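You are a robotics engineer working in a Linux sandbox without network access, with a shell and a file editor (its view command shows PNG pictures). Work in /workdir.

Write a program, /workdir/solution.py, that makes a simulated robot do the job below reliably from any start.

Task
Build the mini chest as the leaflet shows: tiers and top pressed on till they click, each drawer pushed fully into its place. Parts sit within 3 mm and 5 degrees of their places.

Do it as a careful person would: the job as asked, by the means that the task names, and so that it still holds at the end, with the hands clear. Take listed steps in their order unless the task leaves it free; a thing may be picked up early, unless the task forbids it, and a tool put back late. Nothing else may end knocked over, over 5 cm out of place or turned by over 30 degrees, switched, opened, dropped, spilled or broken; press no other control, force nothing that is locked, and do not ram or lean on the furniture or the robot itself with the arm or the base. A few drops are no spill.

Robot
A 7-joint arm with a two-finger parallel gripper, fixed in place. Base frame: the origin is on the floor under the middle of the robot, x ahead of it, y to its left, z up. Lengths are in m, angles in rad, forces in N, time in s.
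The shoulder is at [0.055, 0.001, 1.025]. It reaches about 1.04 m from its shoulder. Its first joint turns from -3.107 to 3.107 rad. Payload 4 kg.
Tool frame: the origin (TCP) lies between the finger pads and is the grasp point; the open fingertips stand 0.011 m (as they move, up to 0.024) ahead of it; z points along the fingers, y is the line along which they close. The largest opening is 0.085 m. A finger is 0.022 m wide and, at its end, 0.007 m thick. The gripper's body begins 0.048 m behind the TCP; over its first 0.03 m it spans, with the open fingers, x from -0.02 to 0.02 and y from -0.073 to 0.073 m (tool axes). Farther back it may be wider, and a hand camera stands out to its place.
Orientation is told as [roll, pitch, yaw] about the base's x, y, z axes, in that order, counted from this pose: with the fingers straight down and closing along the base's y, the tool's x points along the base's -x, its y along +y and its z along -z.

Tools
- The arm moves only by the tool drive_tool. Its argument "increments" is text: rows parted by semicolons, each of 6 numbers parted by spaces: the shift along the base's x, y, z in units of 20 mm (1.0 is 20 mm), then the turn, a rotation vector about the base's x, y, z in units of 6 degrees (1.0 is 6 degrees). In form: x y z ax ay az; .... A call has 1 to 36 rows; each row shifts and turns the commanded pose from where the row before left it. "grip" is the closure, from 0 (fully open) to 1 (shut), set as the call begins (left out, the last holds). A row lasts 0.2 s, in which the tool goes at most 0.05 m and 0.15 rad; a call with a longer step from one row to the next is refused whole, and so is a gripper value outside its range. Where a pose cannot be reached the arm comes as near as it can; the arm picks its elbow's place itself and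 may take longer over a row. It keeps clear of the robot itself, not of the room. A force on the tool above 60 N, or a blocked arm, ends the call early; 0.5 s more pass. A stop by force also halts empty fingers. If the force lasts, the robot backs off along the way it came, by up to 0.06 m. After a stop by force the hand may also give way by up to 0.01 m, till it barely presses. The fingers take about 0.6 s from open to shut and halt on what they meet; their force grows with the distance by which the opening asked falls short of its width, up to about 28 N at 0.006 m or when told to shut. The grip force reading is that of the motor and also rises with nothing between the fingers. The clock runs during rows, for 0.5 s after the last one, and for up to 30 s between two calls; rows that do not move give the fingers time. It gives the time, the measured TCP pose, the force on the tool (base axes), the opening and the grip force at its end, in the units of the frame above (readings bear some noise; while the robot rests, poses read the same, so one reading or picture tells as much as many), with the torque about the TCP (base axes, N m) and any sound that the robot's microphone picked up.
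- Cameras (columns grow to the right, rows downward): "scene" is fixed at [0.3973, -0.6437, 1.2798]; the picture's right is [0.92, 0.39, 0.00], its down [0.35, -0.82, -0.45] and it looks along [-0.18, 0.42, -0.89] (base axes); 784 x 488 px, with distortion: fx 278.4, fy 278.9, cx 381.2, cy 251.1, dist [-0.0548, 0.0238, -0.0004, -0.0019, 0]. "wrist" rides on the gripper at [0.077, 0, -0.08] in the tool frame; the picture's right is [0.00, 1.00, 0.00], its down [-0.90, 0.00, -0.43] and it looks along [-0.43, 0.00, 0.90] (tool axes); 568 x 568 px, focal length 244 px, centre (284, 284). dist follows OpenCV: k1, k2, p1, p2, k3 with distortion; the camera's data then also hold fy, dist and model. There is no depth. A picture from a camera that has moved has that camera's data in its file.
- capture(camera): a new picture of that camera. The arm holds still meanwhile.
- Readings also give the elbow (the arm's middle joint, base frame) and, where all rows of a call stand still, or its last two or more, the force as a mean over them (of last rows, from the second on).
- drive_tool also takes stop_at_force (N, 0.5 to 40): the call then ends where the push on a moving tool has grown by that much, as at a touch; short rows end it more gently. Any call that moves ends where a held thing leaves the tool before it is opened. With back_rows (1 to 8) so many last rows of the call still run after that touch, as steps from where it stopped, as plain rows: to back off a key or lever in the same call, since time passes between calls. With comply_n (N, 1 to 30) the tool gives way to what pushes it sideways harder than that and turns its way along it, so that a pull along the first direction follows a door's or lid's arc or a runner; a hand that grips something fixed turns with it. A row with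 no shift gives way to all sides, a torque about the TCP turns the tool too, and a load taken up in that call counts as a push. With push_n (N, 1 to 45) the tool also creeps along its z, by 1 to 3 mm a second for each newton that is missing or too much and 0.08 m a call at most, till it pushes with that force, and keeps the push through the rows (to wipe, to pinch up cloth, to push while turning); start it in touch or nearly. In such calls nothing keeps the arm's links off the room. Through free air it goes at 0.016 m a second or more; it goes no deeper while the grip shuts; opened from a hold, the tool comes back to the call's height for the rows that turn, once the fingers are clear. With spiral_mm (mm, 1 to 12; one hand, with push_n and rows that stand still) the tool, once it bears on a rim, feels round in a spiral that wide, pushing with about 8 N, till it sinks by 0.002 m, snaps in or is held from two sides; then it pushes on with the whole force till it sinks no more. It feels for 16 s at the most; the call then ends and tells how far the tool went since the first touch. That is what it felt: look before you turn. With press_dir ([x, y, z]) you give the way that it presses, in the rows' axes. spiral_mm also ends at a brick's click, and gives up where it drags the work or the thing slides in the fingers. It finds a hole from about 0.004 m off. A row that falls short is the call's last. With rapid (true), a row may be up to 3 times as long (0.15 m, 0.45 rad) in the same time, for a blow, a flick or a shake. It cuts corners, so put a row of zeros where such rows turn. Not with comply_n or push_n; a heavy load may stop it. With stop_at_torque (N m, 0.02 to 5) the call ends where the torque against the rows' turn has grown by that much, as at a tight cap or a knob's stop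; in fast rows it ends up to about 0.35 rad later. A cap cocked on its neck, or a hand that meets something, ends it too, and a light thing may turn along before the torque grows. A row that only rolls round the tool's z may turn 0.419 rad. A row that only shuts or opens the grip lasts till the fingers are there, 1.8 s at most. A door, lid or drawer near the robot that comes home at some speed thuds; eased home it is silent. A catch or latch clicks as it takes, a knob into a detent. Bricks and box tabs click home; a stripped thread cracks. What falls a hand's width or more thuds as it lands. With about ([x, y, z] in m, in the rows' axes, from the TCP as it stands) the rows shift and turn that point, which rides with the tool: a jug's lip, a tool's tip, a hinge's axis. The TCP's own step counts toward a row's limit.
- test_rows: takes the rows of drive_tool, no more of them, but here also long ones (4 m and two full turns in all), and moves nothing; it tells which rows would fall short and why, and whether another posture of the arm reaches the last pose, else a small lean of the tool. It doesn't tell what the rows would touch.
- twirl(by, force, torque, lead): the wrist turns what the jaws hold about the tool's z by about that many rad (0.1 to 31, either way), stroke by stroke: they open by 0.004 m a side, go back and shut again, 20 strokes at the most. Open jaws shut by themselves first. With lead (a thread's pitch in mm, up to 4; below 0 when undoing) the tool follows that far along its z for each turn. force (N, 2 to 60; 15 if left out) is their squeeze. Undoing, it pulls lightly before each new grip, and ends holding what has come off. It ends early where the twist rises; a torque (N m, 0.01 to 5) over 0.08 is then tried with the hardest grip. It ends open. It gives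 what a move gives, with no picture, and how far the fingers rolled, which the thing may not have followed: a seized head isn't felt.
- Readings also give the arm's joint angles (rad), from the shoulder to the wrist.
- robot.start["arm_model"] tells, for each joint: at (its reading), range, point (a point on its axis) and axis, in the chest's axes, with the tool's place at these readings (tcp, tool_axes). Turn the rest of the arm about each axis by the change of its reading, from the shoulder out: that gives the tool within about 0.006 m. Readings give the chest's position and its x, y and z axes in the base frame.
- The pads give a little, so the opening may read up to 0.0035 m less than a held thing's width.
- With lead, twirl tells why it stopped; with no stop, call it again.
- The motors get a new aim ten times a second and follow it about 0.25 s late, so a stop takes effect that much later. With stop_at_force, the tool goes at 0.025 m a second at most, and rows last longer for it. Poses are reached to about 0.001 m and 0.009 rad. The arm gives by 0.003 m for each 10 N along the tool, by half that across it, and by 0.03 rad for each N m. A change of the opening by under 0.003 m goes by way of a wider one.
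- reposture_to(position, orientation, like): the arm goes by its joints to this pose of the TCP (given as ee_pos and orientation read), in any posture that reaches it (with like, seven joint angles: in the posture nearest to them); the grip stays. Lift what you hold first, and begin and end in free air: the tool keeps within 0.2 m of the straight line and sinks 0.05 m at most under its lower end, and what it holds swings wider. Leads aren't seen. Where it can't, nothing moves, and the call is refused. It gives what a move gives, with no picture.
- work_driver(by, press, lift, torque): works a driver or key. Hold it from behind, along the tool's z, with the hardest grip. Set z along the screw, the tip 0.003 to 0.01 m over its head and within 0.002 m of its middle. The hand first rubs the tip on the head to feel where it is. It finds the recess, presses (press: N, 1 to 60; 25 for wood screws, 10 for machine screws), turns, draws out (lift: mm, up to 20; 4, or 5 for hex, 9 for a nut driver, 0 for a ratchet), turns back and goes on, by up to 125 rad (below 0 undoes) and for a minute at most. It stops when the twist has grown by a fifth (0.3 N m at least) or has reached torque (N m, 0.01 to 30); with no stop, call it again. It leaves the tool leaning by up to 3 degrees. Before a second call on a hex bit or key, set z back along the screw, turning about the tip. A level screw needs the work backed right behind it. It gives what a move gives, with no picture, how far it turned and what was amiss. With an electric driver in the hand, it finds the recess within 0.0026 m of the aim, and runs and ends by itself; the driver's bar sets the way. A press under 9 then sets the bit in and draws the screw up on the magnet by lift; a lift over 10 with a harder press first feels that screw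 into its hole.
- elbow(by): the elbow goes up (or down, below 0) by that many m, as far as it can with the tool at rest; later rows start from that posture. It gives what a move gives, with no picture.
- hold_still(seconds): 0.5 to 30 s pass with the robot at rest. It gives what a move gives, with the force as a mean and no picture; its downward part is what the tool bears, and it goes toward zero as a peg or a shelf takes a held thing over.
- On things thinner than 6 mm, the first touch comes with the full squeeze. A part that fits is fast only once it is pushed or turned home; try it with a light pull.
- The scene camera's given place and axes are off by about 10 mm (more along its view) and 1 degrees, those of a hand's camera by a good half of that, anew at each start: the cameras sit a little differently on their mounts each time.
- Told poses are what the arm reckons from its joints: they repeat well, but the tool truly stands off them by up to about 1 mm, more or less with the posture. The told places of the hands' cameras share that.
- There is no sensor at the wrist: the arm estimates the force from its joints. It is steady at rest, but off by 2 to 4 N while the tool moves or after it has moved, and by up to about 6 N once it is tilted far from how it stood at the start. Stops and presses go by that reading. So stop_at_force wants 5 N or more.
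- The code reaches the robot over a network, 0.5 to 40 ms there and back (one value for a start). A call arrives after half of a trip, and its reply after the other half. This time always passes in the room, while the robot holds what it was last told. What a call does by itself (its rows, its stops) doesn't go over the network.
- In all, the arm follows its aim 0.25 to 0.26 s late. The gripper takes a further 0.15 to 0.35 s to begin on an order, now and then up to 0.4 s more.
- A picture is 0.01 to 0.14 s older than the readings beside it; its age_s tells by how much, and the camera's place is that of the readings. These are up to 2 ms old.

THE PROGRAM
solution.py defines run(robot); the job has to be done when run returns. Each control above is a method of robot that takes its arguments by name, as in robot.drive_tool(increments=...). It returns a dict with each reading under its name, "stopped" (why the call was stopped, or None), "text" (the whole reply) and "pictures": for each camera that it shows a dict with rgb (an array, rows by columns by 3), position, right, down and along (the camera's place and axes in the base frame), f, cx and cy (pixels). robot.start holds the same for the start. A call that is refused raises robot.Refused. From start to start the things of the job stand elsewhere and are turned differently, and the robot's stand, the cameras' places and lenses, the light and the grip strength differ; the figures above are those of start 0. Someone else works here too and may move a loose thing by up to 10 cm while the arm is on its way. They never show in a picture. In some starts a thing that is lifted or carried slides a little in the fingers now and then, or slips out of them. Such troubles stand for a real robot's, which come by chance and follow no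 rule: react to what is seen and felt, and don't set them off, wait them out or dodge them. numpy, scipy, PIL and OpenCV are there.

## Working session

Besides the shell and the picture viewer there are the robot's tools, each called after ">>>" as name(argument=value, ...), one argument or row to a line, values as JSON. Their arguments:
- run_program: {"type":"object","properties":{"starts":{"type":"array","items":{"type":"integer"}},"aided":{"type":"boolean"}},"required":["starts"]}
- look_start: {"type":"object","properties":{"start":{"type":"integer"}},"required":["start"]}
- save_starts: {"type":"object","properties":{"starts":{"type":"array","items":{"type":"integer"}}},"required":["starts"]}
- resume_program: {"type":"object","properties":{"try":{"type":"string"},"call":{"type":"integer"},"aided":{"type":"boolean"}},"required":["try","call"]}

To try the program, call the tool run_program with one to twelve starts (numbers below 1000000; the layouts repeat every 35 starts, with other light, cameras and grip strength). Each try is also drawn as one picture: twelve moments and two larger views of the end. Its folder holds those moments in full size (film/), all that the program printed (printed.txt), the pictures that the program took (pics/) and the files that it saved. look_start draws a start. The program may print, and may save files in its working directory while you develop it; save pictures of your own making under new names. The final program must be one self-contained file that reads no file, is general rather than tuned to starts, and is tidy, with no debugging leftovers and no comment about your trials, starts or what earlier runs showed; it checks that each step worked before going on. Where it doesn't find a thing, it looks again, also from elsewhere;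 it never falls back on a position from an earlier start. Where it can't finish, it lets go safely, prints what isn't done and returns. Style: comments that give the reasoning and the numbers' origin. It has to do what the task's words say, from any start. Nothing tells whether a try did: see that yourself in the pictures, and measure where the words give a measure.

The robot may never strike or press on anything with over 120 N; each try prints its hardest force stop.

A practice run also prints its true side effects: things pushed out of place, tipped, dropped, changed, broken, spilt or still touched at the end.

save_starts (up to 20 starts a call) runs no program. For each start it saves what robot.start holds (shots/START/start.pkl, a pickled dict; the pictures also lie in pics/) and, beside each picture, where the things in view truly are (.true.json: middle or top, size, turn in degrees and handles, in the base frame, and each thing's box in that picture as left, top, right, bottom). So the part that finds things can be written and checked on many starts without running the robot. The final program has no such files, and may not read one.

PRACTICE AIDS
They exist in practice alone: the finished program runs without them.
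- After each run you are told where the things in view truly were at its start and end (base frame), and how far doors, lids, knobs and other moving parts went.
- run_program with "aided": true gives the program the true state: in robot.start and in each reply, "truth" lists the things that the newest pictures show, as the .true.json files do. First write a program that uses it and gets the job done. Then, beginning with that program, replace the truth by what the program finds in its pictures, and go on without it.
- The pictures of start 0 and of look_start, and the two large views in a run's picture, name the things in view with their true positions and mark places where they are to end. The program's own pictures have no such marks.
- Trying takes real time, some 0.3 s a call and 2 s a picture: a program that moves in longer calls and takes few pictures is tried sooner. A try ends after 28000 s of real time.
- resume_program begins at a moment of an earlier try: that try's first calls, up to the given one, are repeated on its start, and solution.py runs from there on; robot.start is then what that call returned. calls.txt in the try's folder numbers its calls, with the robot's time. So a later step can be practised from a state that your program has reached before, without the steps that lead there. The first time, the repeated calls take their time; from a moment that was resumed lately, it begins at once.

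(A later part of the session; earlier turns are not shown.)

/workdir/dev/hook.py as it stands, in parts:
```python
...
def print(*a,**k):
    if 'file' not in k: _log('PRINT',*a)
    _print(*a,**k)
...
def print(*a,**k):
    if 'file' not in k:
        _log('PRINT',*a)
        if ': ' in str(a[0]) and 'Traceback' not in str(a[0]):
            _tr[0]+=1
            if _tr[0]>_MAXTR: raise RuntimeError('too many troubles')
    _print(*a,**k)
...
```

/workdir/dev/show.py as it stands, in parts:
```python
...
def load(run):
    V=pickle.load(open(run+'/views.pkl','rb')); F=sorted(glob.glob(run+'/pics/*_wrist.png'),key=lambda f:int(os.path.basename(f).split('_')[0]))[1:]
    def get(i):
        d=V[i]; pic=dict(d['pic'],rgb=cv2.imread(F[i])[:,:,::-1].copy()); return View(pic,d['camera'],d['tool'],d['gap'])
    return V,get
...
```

>>> run_program(
  starts=[129,130,131,132,133,134,135,136,137,138,139,140],
)

```text
start 129: the program ran to its end; ended at 576 s after 337 calls; force stops 0; side effects: none; picture: runs/046_start129/film.png
truly, at the start (base frame, m): little yellow drawer middle [0.681, -0.439, 0.744], turned -72.0 degrees; little white drawer middle [0.487, 0.044, 0.744], turned -86.0 degrees; little orange drawer middle [0.515, 0.216, 0.744], turned -162.0 degrees; little yellow drawer middle [0.4, 0.263, 0.744], turned 161.0 degrees; little white drawer middle [0.433, -0.48, 0.74], turned 1.0 degrees; little orange drawer middle [0.53, -0.473, 0.741], turned 136.0 degrees; purple drawer tier middle [0.46, -0.204, 0.752], turned -43.0 degrees; teal drawer tier middle [0.674, 0.268, 0.752], turned -161.0 degrees; pink drawer tier middle [0.625, -0.237, 0.752], turned -90.0 degrees; trinket top middle [0.625, 0.095, 0.738], turned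 0.0 degrees; hand vacuum middle [-0.051, -0.64, 0.976], turned 8.0 degrees
truly, at the end (base frame, m): little yellow drawer middle [0.604, -0.095, 0.801], turned -90.0 degrees; little white drawer middle [0.604, -0.095, 0.761], turned -90.0 degrees; little orange drawer middle [0.604, -0.035, 0.801], turned -90.0 degrees; little yellow drawer middle [0.604, -0.035, 0.761], turned -90.0 degrees; little white drawer middle [0.604, -0.036, 0.842], turned -90.0 degrees; little orange drawer middle [0.604, -0.095, 0.842], turned -90.0 degrees; purple drawer tier middle [0.611, -0.065, 0.766], turned -90.0 degrees; teal drawer tier middle [0.611, -0.065, 0.806], turned -90.0 degrees; pink drawer tier middle [0.611, -0.065, 0.846], turned -90.0 degrees; trinket top middle [0.611, -0.065, 0.872], turned -90.0 degrees; blue project board middle [0.55, -0.065, 0.729], turned -90.0 degrees; drawer plinth middle [0.611, -0.065, 0.739], turned -90.0 degrees; mini chest leaflet middle [0.833, -0.069, 0.853], turned -91.0 degrees
right drawer of row 1: the white drawer lies otherwise than it seemed
The chest is built.

start 130: the program ran to its end; ended at 495 s after 313 calls; force stops 0; side effects: none; picture: runs/046_start130/film.png
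truly, at the start (base frame, m): little yellow drawer middle [0.252, -0.703, 0.744], turned 144.0 degrees; little white drawer middle [0.459, -0.179, 0.744], turned -97.0 degrees; little orange drawer middle [0.385, -0.306, 0.744], turned 93.0 degrees; little yellow drawer middle [0.609, -0.117, 0.744], turned 41.0 degrees; little white drawer middle [0.1, -0.525, 0.744], turned -33.0 degrees; little orange drawer middle [0.22, -0.629, 0.744], turned 135.0 degrees; purple drawer tier middle [0.287, -0.434, 0.752], turned -117.0 degrees; teal drawer tier middle [0.711, -0.259, 0.752], turned -48.0 degrees; pink drawer tier middle [0.381, -0.574, 0.752], turned -135.0 degrees; trinket top middle [0.615, -0.339, 0.738], turned -45.0 degrees; blue project board middle [0.449, -0.399, 0.729], turned -135.0 degrees; drawer plinth middle [0.492, -0.442, 0.739], turned -135.0 degrees; mini chest leaflet middle [0.644, -0.596, 0.853], turned -134.0 degrees
truly, at the end (base frame, m): little yellow drawer middle [0.466, -0.459, 0.801], turned -135.0 degrees; little white drawer middle [0.509, -0.415, 0.842], turned -134.0 degrees; little orange drawer middle [0.509, -0.416, 0.801], turned -135.0 degrees; little yellow drawer middle [0.508, -0.416, 0.761], turned -134.0 degrees; little white drawer middle [0.466, -0.459, 0.761], turned -135.0 degrees; little orange drawer middle [0.466, -0.459, 0.842], turned -135.0 degrees; purple drawer tier middle [0.492, -0.442, 0.766], turned -135.0 degrees; teal drawer tier middle [0.492, -0.442, 0.806], turned -135.0 degrees; pink drawer tier middle [0.492, -0.442, 0.846], turned -135.0 degrees; trinket top middle [0.492, -0.442, 0.872], turned 45.0 degrees; blue project board middle [0.449, -0.399, 0.729], turned -135.0 degrees;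 drawer plinth middle [0.492, -0.442, 0.739], turned -135.0 degrees; mini chest leaflet middle [0.644, -0.596, 0.853], turned -134.0 degrees
The chest is built.

start 131: the program ran to its end; ended at 529 s after 325 calls; force stops 0; side effects: none; picture: runs/046_start131/film.png
truly, at the start (base frame, m): little yellow drawer middle [0.399, -0.612, 0.744], turned 56.0 degrees; little white drawer middle [0.482, -0.225, 0.744], turned 136.0 degrees; little orange drawer middle [0.658, -0.26, 0.744], turned 121.0 degrees; little yellow drawer middle [0.576, -0.163, 0.744], turned -152.0 degrees; little white drawer middle [0.144, -0.59, 0.744], turned -130.0 degrees; little orange drawer middle [0.22, -0.7, 0.744], turned 135.0 degrees; purple drawer tier middle [0.267, -0.513, 0.752], turned -44.0 degrees; teal drawer tier middle [0.794, -0.384, 0.75], turned -120.0 degrees; pink drawer tier middle [0.348, -0.399, 0.752], turned 137.0 degrees; trinket top middle [0.615, -0.41, 0.738], turned -45.0 degrees; hand vacuum middle [-0.382, -0.452, 0.976], turned -37.0 degrees
truly, at the end (base frame, m): little yellow drawer middle [0.467, -0.529, 0.801], turned -135.0 degrees; little white drawer middle [0.509, -0.486, 0.842], turned -135.0 degrees; little orange drawer middle [0.467, -0.529, 0.842], turned -135.0 degrees; little yellow drawer middle [0.509, -0.486, 0.761], turned -135.0 degrees; little white drawer middle [0.467, -0.529, 0.761], turned -135.0 degrees; little orange drawer middle [0.509, -0.486, 0.801], turned -135.0 degrees; purple drawer tier middle [0.493, -0.513, 0.766], turned -135.0 degrees; teal drawer tier middle [0.493, -0.513, 0.806], turned -135.0 degrees; pink drawer tier middle [0.493, -0.513, 0.846], turned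 -135.0 degrees; trinket top middle [0.493, -0.513, 0.872], turned 45.0 degrees; blue project board middle [0.449, -0.47, 0.729], turned -135.0 degrees; drawer plinth middle [0.493, -0.513, 0.739], turned -135.0 degrees; mini chest leaflet middle [0.64, -0.661, 0.853], turned -135.0 degrees
right drawer of row 2: the yellow drawer slipped out of the fingers
The chest is built.

start 132: the program ran to its end; ended at 603 s after 391 calls; force stops 0; side effects: none; picture: runs/046_start132/film.png
truly, at the start (base frame, m): little yellow drawer middle [0.274, -0.731, 0.744], turned -32.0 degrees; little white drawer middle [0.39, -0.375, 0.744], turned -25.0 degrees; little orange drawer middle [0.352, -0.29, 0.744], turned 132.0 degrees; little yellow drawer middle [0.66, -0.27, 0.744], turned -3.0 degrees; little white drawer middle [0.114, -0.594, 0.744], turned 135.0 degrees; little orange drawer middle [0.188, -0.656, 0.744], turned 8.0 degrees; purple drawer tier middle [0.261, -0.469, 0.752], turned 148.0 degrees; teal drawer tier middle [0.762, -0.355, 0.749], turned 28.0 degrees; pink drawer tier middle [0.345, -0.609, 0.752], turned -135.0 degrees; trinket top middle [0.58, -0.375, 0.738], turned -45.0 degrees; hand vacuum middle [-0.418, -0.417, 0.976], turned -37.0 degrees
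truly, at the end (base frame, m): little yellow drawer middle [0.431, -0.494, 0.801], turned -135.0 degrees; little white drawer middle [0.431, -0.494, 0.761], turned -135.0 degrees; little orange drawer middle [0.473, -0.451, 0.801], turned -135.0 degrees; little yellow drawer middle [0.473, -0.451, 0.761], turned -135.0 degrees; little white drawer middle [0.473, -0.451, 0.842], turned -135.0 degrees; little orange drawer middle [0.431, -0.494, 0.842], turned -135.0 degrees; purple drawer tier middle [0.457, -0.478, 0.766], turned -135.0 degrees; teal drawer tier middle [0.457, -0.478, 0.806], turned -135.0 degrees; pink drawer tier middle [0.457, -0.478, 0.846], turned -135.0 degrees; trinket top middle [0.457, -0.478, 0.872], turned 45.0 degrees; blue project board middle [0.414, -0.435, 0.729], turned -135.0 degrees; drawer plinth middle [0.457, -0.478, 0.739], turned -135.0 degrees; mini chest leaflet middle [0.61, -0.658, 0.853], turned -133.0 degrees
pink tier: the fingers did not close on the pink tier
pink tier: the pink tier lies otherwise than it seemed
The chest is built.

start 133: the program ran to its end; ended at 555 s after 351 calls; force stops 0; side effects: none; picture: runs/046_start133/film.png
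truly, at the start (base frame, m): little yellow drawer middle [0.198, -0.751, 0.74], turned 1.0 degrees; little white drawer middle [0.415, -0.275, 0.744], turned -160.0 degrees; little orange drawer middle [0.687, -0.15, 0.744], turned -59.0 degrees; little yellow drawer middle [0.508, -0.207, 0.744], turned 145.0 degrees; little white drawer middle [0.094, -0.589, 0.744], turned 151.0 degrees; little orange drawer middle [0.176, -0.497, 0.744], turned 145.0 degrees; purple drawer tier middle [0.282, -0.386, 0.752], turned -117.0 degrees; teal drawer tier middle [0.788, -0.326, 0.75], turned 150.0 degrees; pink drawer tier middle [0.381, -0.574, 0.752], turned -135.0 degrees; trinket top middle [0.593, -0.3, 0.738], turned 54.0 degrees; blue project board middle [0.449, -0.399, 0.729], turned -135.0 degrees; drawer plinth middle [0.492, -0.442, 0.739], turned -135.0 degrees
truly, at the end (base frame, m): little yellow drawer middle [0.465, -0.459, 0.801], turned -135.0 degrees; little white drawer middle [0.465, -0.459, 0.761], turned -135.0 degrees; little orange drawer middle [0.466, -0.459, 0.842], turned -135.0 degrees; little yellow drawer middle [0.508, -0.417, 0.761], turned -135.0 degrees; little white drawer middle [0.508, -0.417, 0.842], turned -135.0 degrees; little orange drawer middle [0.508, -0.417, 0.801], turned -135.0 degrees; purple drawer tier middle [0.492, -0.443, 0.766], turned -135.0 degrees; teal drawer tier middle [0.492, -0.443, 0.806], turned -135.0 degrees; pink drawer tier middle [0.492, -0.443, 0.846], turned -135.0 degrees; trinket top middle [0.492, -0.443, 0.872], turned -135.0 degrees; blue project board middle [0.449, -0.399, 0.729], turned -135.0 degrees; drawer plinth middle [0.492, -0.443, 0.739], turned -135.0 degrees; mini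 chest leaflet middle [0.636, -0.623, 0.853], turned -138.0 degrees
left drawer of row 2: the orange drawer does not sit in the fingers as it was taken
The chest is built.

start 134: the program ran to its end; ended at 516 s after 324 calls; force stops 0; side effects: none; picture: runs/046_start134/film.png
truly, at the start (base frame, m): little yellow drawer middle [0.379, -0.705, 0.743], turned 144.0 degrees; little white drawer middle [0.56, -0.109, 0.744], turned 129.0 degrees; little orange drawer middle [0.7, -0.12, 0.744], turned -45.0 degrees; little yellow drawer middle [0.643, -0.025, 0.744], turned 101.0 degrees; little white drawer middle [0.113, -0.55, 0.742], turned -87.0 degrees; little orange drawer middle [0.255, -0.594, 0.744], turned 135.0 degrees; purple drawer tier middle [0.308, -0.38, 0.752], turned -88.0 degrees; teal drawer tier middle [0.814, -0.214, 0.752], turned -38.0 degrees; pink drawer tier middle [0.418, -0.518, 0.752], turned -132.0 degrees; trinket top middle [0.651, -0.304, 0.738], turned -45.0 degrees
truly, at the end (base frame, m): little yellow drawer middle [0.501, -0.424, 0.801], turned -135.0 degrees; little white drawer middle [0.5, -0.424, 0.761], turned -135.0 degrees; little orange drawer middle [0.544, -0.381, 0.801], turned -135.0 degrees; little yellow drawer middle [0.543, -0.382, 0.761], turned -135.0 degrees; little white drawer middle [0.543, -0.382, 0.842], turned -135.0 degrees; little orange drawer middle [0.5, -0.424, 0.842], turned -135.0 degrees; purple drawer tier middle [0.527, -0.407, 0.766], turned -135.0 degrees; teal drawer tier middle [0.527, -0.407, 0.806], turned -135.0 degrees; pink drawer tier middle [0.527, -0.407, 0.846], turned -135.0 degrees; trinket top middle [0.527, -0.407, 0.872],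 turned 45.0 degrees; blue project board middle [0.485, -0.364, 0.729], turned -135.0 degrees; drawer plinth middle [0.527, -0.407, 0.739], turned -135.0 degrees; mini chest leaflet middle [0.671, -0.567, 0.853], turned -134.0 degrees
The chest is built.

start 135: the program ran to its end; ended at 557 s after 332 calls; force stops 0; side effects: none; picture: runs/046_start135/film.png
truly, at the start (base frame, m): little yellow drawer middle [0.607, -0.38, 0.744], turned -8.0 degrees; little white drawer middle [0.385, 0.101, 0.744], turned -33.0 degrees; little orange drawer middle [0.48, 0.21, 0.744], turned 0.0 degrees; little yellow drawer middle [0.355, 0.235, 0.744], turned -173.0 degrees; little white drawer middle [0.364, -0.429, 0.744], turned 84.0 degrees; little orange drawer middle [0.544, -0.554, 0.735], turned -90.0 degrees; purple drawer tier middle [0.469, -0.318, 0.752], turned 15.0 degrees; teal drawer tier middle [0.688, 0.185, 0.749], turned 97.0 degrees; pink drawer tier middle [0.386, -0.116, 0.752], turned 71.0 degrees; trinket top middle [0.516, 0.042, 0.738], turned -89.0 degrees; blue project board middle [0.5, -0.115, 0.729], turned -90.0 degrees
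truly, at the end (base frame, m): little yellow drawer middle [0.554, -0.145, 0.801], turned -90.0 degrees; little white drawer middle [0.554, -0.086, 0.842], turned -90.0 degrees; little orange drawer middle [0.554, -0.085, 0.801], turned -90.0 degrees; little yellow drawer middle [0.554, -0.086, 0.761], turned -90.0 degrees; little white drawer middle [0.554, -0.146, 0.761], turned -90.0 degrees; little orange drawer middle [0.554, -0.146, 0.842], turned -90.0 degrees; purple drawer tier middle [0.561, -0.115, 0.766], turned -90.0 degrees; teal drawer tier middle [0.561, -0.115, 0.806], turned -90.0 degrees; pink drawer tier middle [0.561, -0.115, 0.846], turned -90.0 degrees; trinket top middle [0.561, -0.115, 0.872], turned 90.0 degrees; blue project board middle [0.5, -0.115, 0.729], turned -90.0 degrees; drawer plinth middle [0.561, -0.115, 0.739], turned -90.0 degrees; mini chest leaflet middle [0.792, -0.133, 0.853], turned -90.0 degrees
pink tier: the pink tier slipped out of the fingers
pink tier: the pink tier lies otherwise than it seemed
right drawer of row 3: the orange drawer slipped out of the fingers
right drawer of row 3: the orange drawer does not sit in the fingers as it was taken
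The chest is built.

start 136: the program ran to its end; ended at 674 s after 429 calls; force stops 0; side effects: none; picture: runs/046_start136/film.png
truly, at the start (base frame, m): little yellow drawer middle [0.385, -0.775, 0.743], turned -96.0 degrees; little white drawer middle [0.525, -0.22, 0.744], turned 126.0 degrees; little orange drawer middle [0.725, -0.189, 0.744], turned 126.0 degrees; little yellow drawer middle [0.663, -0.099, 0.744], turned 166.0 degrees; little white drawer middle [0.235, -0.478, 0.744], turned -33.0 degrees; little orange drawer middle [0.33, -0.561, 0.744], turned -45.0 degrees; purple drawer tier middle [0.441, -0.373, 0.752], turned -59.0 degrees; teal drawer tier middle [0.801, -0.245, 0.752], turned -135.0 degrees; pink drawer tier middle [0.451, -0.574, 0.752], turned -135.0 degrees; trinket top middle [0.686, -0.339, 0.738], turned -45.0 degrees; blue project board middle [0.52, -0.399, 0.729], turned -135.0 degrees; drawer plinth middle [0.562, -0.442, 0.739], turned -135.0 degrees
truly, at the end (base frame, m): little yellow drawer middle [0.536, -0.46, 0.801], turned -135.0 degrees; little white drawer middle [0.536, -0.459, 0.761], turned -135.0 degrees; little orange drawer middle [0.536, -0.459, 0.842], turned -135.0 degrees; little yellow drawer middle [0.578, -0.417, 0.761], turned -135.0 degrees; little white drawer middle [0.579, -0.416, 0.842], turned -135.0 degrees; little orange drawer middle [0.579, -0.417, 0.801], turned -135.0 degrees; purple drawer tier middle [0.563, -0.443, 0.766], turned -135.0 degrees; teal drawer tier middle [0.563, -0.443, 0.806], turned -135.0 degrees; pink drawer tier middle [0.563, -0.443, 0.846], turned -135.0 degrees; trinket top middle [0.563, -0.443, 0.872], turned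 45.0 degrees; blue project board middle [0.52, -0.399, 0.729], turned -135.0 degrees; drawer plinth middle [0.563, -0.443, 0.739], turned -135.0 degrees; mini chest leaflet middle [0.707, -0.635, 0.853], turned -134.0 degrees
teal tier: the teal tier slipped out of the fingers
pink tier: the pink tier lies otherwise than it seemed
left drawer of row 2: the orange drawer slipped out of the fingers
right drawer of row 2: the yellow drawer does not sit in the fingers as it was taken
right drawer of row 3: the orange drawer does not sit in the fingers as it was taken
The chest is built.

start 137: the program ran to its end; ended at 522 s after 311 calls; force stops 0; side effects: none; picture: runs/046_start137/film.png
truly, at the start (base frame, m): little yellow drawer middle [-0.016, -0.8, 0.735], turned 58.0 degrees; little white drawer middle [0.267, -0.298, 0.744], turned -77.0 degrees; little orange drawer middle [0.523, -0.227, 0.744], turned -45.0 degrees; little yellow drawer middle [0.438, -0.169, 0.744], turned -150.0 degrees; little white drawer middle [-0.02, -0.586, 0.744], turned -63.0 degrees; little orange drawer middle [0.169, -0.872, 0.74], turned -62.0 degrees; purple drawer tier middle [0.172, -0.479, 0.752], turned -114.0 degrees; teal drawer tier middle [0.614, -0.342, 0.752], turned -54.0 degrees; pink drawer tier middle [0.131, -0.708, 0.752], turned -163.0 degrees; trinket top middle [0.466, -0.39, 0.738], turned 141.0 degrees; hand vacuum power button middle [-0.46, -0.5, 1.052], slid to -0.0 (shut 0.0, open 0.002); hand vacuum middle [-0.524, -0.452, 0.976], turned -37.0 degrees
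truly, at the end (base frame, m): little yellow drawer middle [0.324, -0.53, 0.801], turned -135.0 degrees; little white drawer middle [0.324, -0.53, 0.761], turned -135.0 degrees; little orange drawer middle [0.367, -0.487, 0.801], turned -135.0 degrees; little yellow drawer middle [0.367, -0.487, 0.761], turned -135.0 degrees; little white drawer middle [0.367, -0.487, 0.842], turned -135.0 degrees; little orange drawer middle [0.324, -0.53, 0.842], turned -135.0 degrees; purple drawer tier middle [0.35, -0.514, 0.766], turned -135.0 degrees; teal drawer tier middle [0.35, -0.514, 0.806], turned -135.0 degrees; pink drawer tier middle [0.35, -0.514, 0.846], turned -135.0 degrees; trinket top middle [0.35, -0.514, 0.872], turned -135.0 degrees; blue project board middle [0.308, -0.47, 0.729], turned -135.0 degrees; drawer plinth middle [0.35, -0.514, 0.739], turned -135.0 degrees; mini chest leaflet middle [0.497, -0.665, 0.853], turned -135.0 degrees
truly, parts that move: hand vacuum power button slides from 0 (shut) to 2 (open) mm: -0 at the start, -0 to -0 on the way, -0 at the end
right drawer of row 2: the yellow drawer lies otherwise than it seemed
The chest is built.

start 138: the program ran to its end; ended at 590 s after 359 calls; force stops 0; side effects: none; picture: runs/046_start138/film.png
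truly, at the start (base frame, m): little yellow drawer middle [0.202, -0.716, 0.744], turned 39.0 degrees; little white drawer middle [0.285, -0.323, 0.744], turned 33.0 degrees; little orange drawer middle [0.558, -0.12, 0.744], turned -45.0 degrees; little yellow drawer middle [0.463, -0.062, 0.744], turned -14.0 degrees; little white drawer middle [0.032, -0.678, 0.735], turned 20.0 degrees; little orange drawer middle [0.111, -0.572, 0.744], turned 128.0 degrees; purple drawer tier middle [0.152, -0.418, 0.752], turned 134.0 degrees; teal drawer tier middle [0.651, -0.206, 0.752], turned -66.0 degrees; pink drawer tier middle [0.275, -0.539, 0.752], turned -135.0 degrees; trinket top middle [0.509, -0.304, 0.738], turned -45.0 degrees; blue project board middle [0.343, -0.364, 0.729], turned -135.0 degrees
truly, at the end (base frame, m): little yellow drawer middle [0.36, -0.424, 0.801], turned -135.0 degrees; little white drawer middle [0.36, -0.423, 0.761], turned -135.0 degrees; little orange drawer middle [0.402, -0.381, 0.801], turned -135.0 degrees; little yellow drawer middle [0.402, -0.381, 0.761], turned -135.0 degrees; little white drawer middle [0.403, -0.381, 0.842], turned -135.0 degrees; little orange drawer middle [0.36, -0.423, 0.842], turned -135.0 degrees; purple drawer tier middle [0.386, -0.407, 0.766], turned -135.0 degrees; teal drawer tier middle [0.386, -0.407, 0.806], turned -135.0 degrees; pink drawer tier middle [0.386, -0.407, 0.846], turned -135.0 degrees; trinket top middle [0.386, -0.407, 0.872], turned 45.0 degrees; blue project board middle [0.343, -0.364, 0.729], turned -135.0 degrees; drawer plinth middle [0.386, -0.407, 0.739], turned -135.0 degrees; mini chest leaflet middle [0.537, -0.589, 0.853], turned -133.0 degrees
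purple tier: the purple tier slipped out of the fingers
right drawer of row 1: the white drawer lies otherwise than it seemed
left drawer of row 3: the white drawer does not sit in the fingers as it was taken
The chest is built.

start 139: the program ran to its end; ended at 507 s after 316 calls; force stops 0; side effects: none; picture: runs/046_start139/film.png
truly, at the start (base frame, m): little yellow drawer middle [0.293, -0.699, 0.744], turned 103.0 degrees; little white drawer middle [0.419, -0.282, 0.744], turned -117.0 degrees; little orange drawer middle [0.654, -0.111, 0.744], turned 36.0 degrees; little yellow drawer middle [0.597, -0.018, 0.744], turned -45.0 degrees; little white drawer middle [0.095, -0.623, 0.735], turned 95.0 degrees; little orange drawer middle [0.171, -0.487, 0.744], turned -33.0 degrees; purple drawer tier middle [0.264, -0.37, 0.752], turned 179.0 degrees; teal drawer tier middle [0.775, -0.215, 0.752], turned -101.0 degrees; pink drawer tier middle [0.381, -0.503, 0.752], turned -135.0 degrees; trinket top middle [0.48, -0.145, 0.738], turned -35.0 degrees; blue project board middle [0.449, -0.329, 0.729], turned -135.0 degrees; drawer plinth middle [0.492, -0.371, 0.739], turned -135.0 degrees; mini chest leaflet middle [0.64, -0.519, 0.853], turned -135.0 degrees
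truly, at the end (base frame, m): little yellow drawer middle [0.466, -0.388, 0.801], turned -135.0 degrees; little white drawer middle [0.509, -0.345, 0.842], turned -135.0 degrees; little orange drawer middle [0.466, -0.388, 0.842], turned -135.0 degrees; little yellow drawer middle [0.508, -0.346, 0.761], turned -135.0 degrees; little white drawer middle [0.466, -0.388, 0.761], turned -135.0 degrees; little orange drawer middle [0.508, -0.345, 0.801], turned -135.0 degrees; purple drawer tier middle [0.492, -0.372, 0.766], turned -135.0 degrees; teal drawer tier middle [0.492, -0.372, 0.806], turned -135.0 degrees; pink drawer tier middle [0.492, -0.372, 0.846], turned -135.0 degrees; trinket top middle [0.492, -0.372, 0.872], turned 45.0 degrees; blue project board middle [0.449, -0.329, 0.729], turned -135.0 degrees; drawer plinth middle [0.492, -0.372, 0.739], turned -135.0 degrees; mini chest leaflet middle [0.64, -0.519, 0.853], turned -135.0 degrees
teal tier: the teal tier slipped out of the fingers
The chest is built.

start 140: the program ran to its end; ended at 494 s after 310 calls; force stops 0; side effects: none; picture: runs/046_start140/film.png
truly, at the start (base frame, m): little yellow drawer middle [0.238, -0.79, 0.744], turned -52.0 degrees; little white drawer middle [0.353, -0.395, 0.744], turned -57.0 degrees; little orange drawer middle [0.59, -0.248, 0.744], turned -25.0 degrees; little yellow drawer middle [0.488, -0.172, 0.744], turned 70.0 degrees; little white drawer middle [-0.005, -0.667, 0.741], turned -90.0 degrees; little orange drawer middle [0.102, -0.634, 0.744], turned -136.0 degrees; purple drawer tier middle [0.164, -0.526, 0.752], turned -132.0 degrees; teal drawer tier middle [0.719, -0.38, 0.75], turned -86.0 degrees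; pink drawer tier middle [0.31, -0.645, 0.752], turned -135.0 degrees; trinket top middle [0.545, -0.41, 0.738], turned -45.0 degrees; blue project board middle [0.378, -0.47, 0.729], turned -135.0 degrees
truly, at the end (base frame, m): little yellow drawer middle [0.395, -0.53, 0.801], turned -135.0 degrees; little white drawer middle [0.395, -0.53, 0.761], turned -135.0 degrees; little orange drawer middle [0.437, -0.487, 0.801], turned -135.0 degrees; little yellow drawer middle [0.438, -0.487, 0.761], turned -135.0 degrees; little white drawer middle [0.438, -0.487, 0.842], turned -135.0 degrees; little orange drawer middle [0.395, -0.53, 0.842], turned -135.0 degrees; purple drawer tier middle [0.421, -0.513, 0.766], turned -135.0 degrees; teal drawer tier middle [0.421, -0.513, 0.806], turned -135.0 degrees; pink drawer tier middle [0.421, -0.513, 0.846], turned -135.0 degrees; trinket top middle [0.421, -0.513, 0.872], turned 45.0 degrees; blue project board middle [0.379, -0.47, 0.729], turned -135.0 degrees; drawer plinth middle [0.421, -0.513, 0.739], turned -135.0 degrees; mini chest leaflet middle [0.56, -0.682, 0.853], turned -137.0 degrees
The chest is built.
```

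View /workdir/runs/046_start136/film.png

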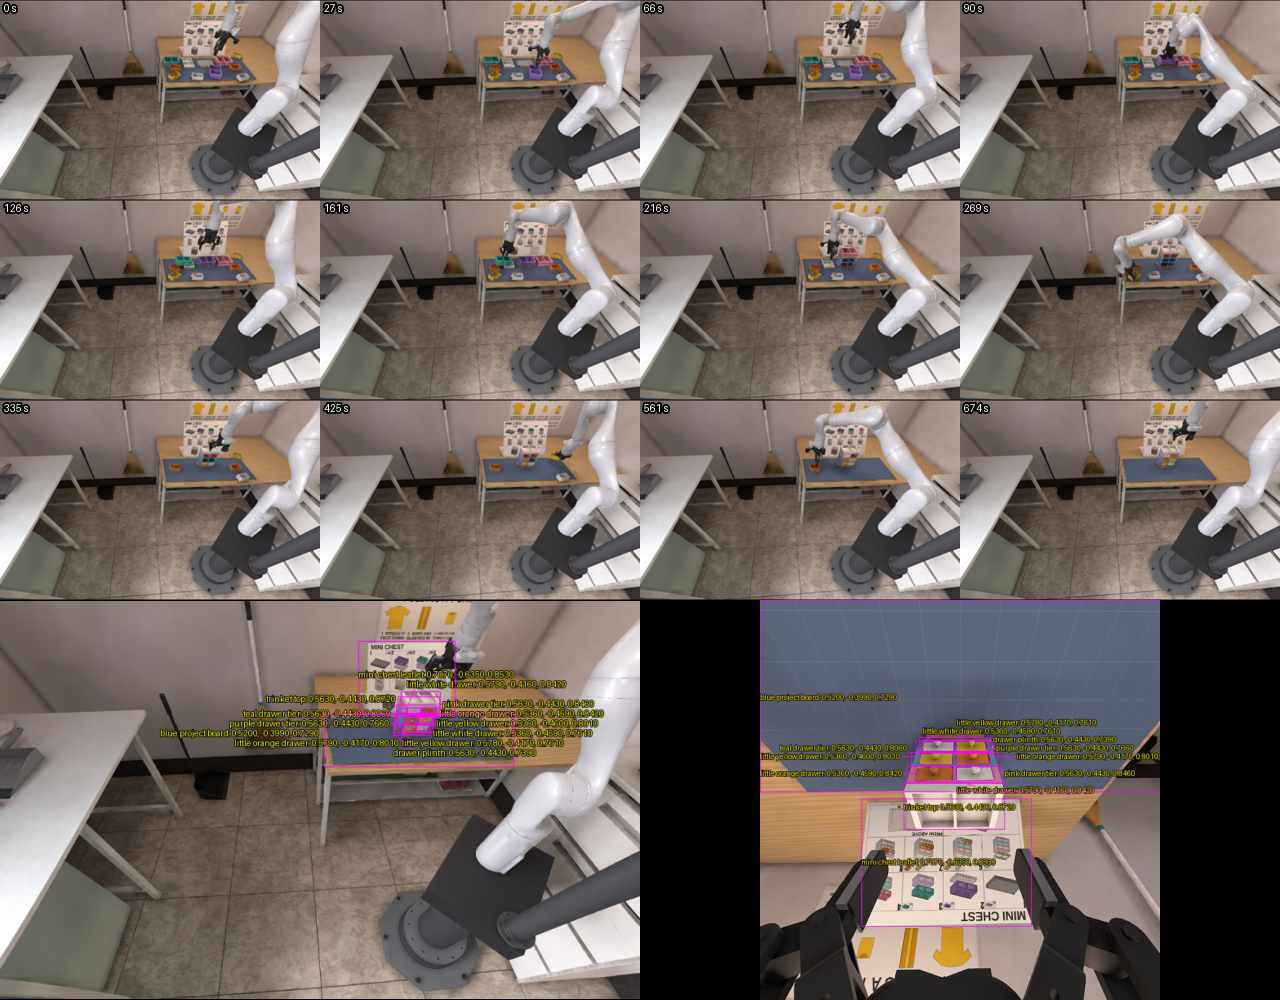

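```bash
cd /workdir && ls runs/046_start136 runs/046_start136/film && ls runs/046_start136/pics | head -8 && ls runs/046_start136/pics | wc -l && cat runs/046_start136/printed.txt; ls shots/200; python3 - <<'E'
import json,glob
f=sorted(glob.glob('shots/200/**/*.true.json',recursive=True))
print(f)
d=json.load(open(f[0]))
for t in (d if isinstance(d,list) else d.get('things',d)):
    if 'top' in str(t.get('name','')) or 'tier' in str(t.get('name','')): print(t)
E
```

```text
runs/046_start136:
calls.txt
film
film.png
pics
printed.txt
solution.py

runs/046_start136/film:
00_0s.png
01_27s.png
02_66s.png
03_90s.png
04_126s.png
05_161s.png
06_216s.png
07_269s.png
08_335s.png
09_425s.png
10_561s.png
11_674s.png
000_scene.json
000_scene.png
000_wrist.json
000_wrist.png
005_wrist.json
005_wrist.png
009_wrist.json
009_wrist.png
152
teal tier: the teal tier slipped out of the fingers
pink tier: the pink tier lies otherwise than it seemed
left drawer of row 2: the orange drawer slipped out of the fingers
right drawer of row 2: the yellow drawer does not sit in the fingers as it was taken
right drawer of row 3: the orange drawer does not sit in the fingers as it was taken
The chest is built.
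pics
start.pkl
['shots/200/pics/000_scene.true.json', 'shots/200/pics/000_wrist.true.json']
{'name': 'purple drawer tier', 'centre': [0.287, -0.434, 0.752], 'size': [0.136, 0.09, 0.046], 'yaw': -117.0, 'tilt': 0, 'foot_top_z': [0.729, 0.775], 'box': [245, 274, 291, 317]}
{'name': 'teal drawer tier', 'centre': [0.711, -0.259, 0.752], 'size': [0.136, 0.09, 0.046], 'yaw': -48.0, 'tilt': 0, 'foot_top_z': [0.729, 0.775], 'box': [42, 366, 133, 433]}
{'name': 'pink drawer tier', 'centre': [0.381, -0.574, 0.752], 'size': [0.136, 0.09, 0.046], 'yaw': -135.0, 'tilt': 0, 'foot_top_z': [0.729, 0.775], 'box': [197, 256, 253, 299]}
{'name': 'trinket top', 'centre': [0.615, -0.339, 0.738], 'size': [0.136, 0.09, 0.018], 'yaw': -45.0, 'tilt': 0, 'foot_top_z': [0.729, 0.747], 'box': [102, 337, 178, 386]}
```

```bash
cd /workdir && python3 - <<'E'
import glob,cv2,numpy as np
ims=[]
for s in range(129,141):
    f=sorted(glob.glob(f'runs/046_start{s}/pics/*_wrist.png'))[-1]
    im=cv2.imread(f)[::-1,::-1][150:470,124:444].copy()
    im=cv2.resize(im,None,fx=1.15,fy=1.15,interpolation=cv2.INTER_CUBIC)
    cv2.putText(im,str(s),(5,20),0,0.7,(0,255,0),2)
    ims.append(im)
cv2.imwrite('dev/a.jpg',np.vstack([np.hstack(ims[i:i+4]) for i in (0,4,8)]),[1,90])
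E
ls dev/*.png dev/*.jpg | head -40
```

```text
dev/a.jpg
dev/a.png
dev/a1.jpg
dev/b.jpg
dev/c.jpg
dev/sheet0.jpg
dev/sheet1.jpg
dev/sheet2.jpg
dev/sheet3.jpg
dev/sheet4.jpg
dev/sheet5.jpg
```

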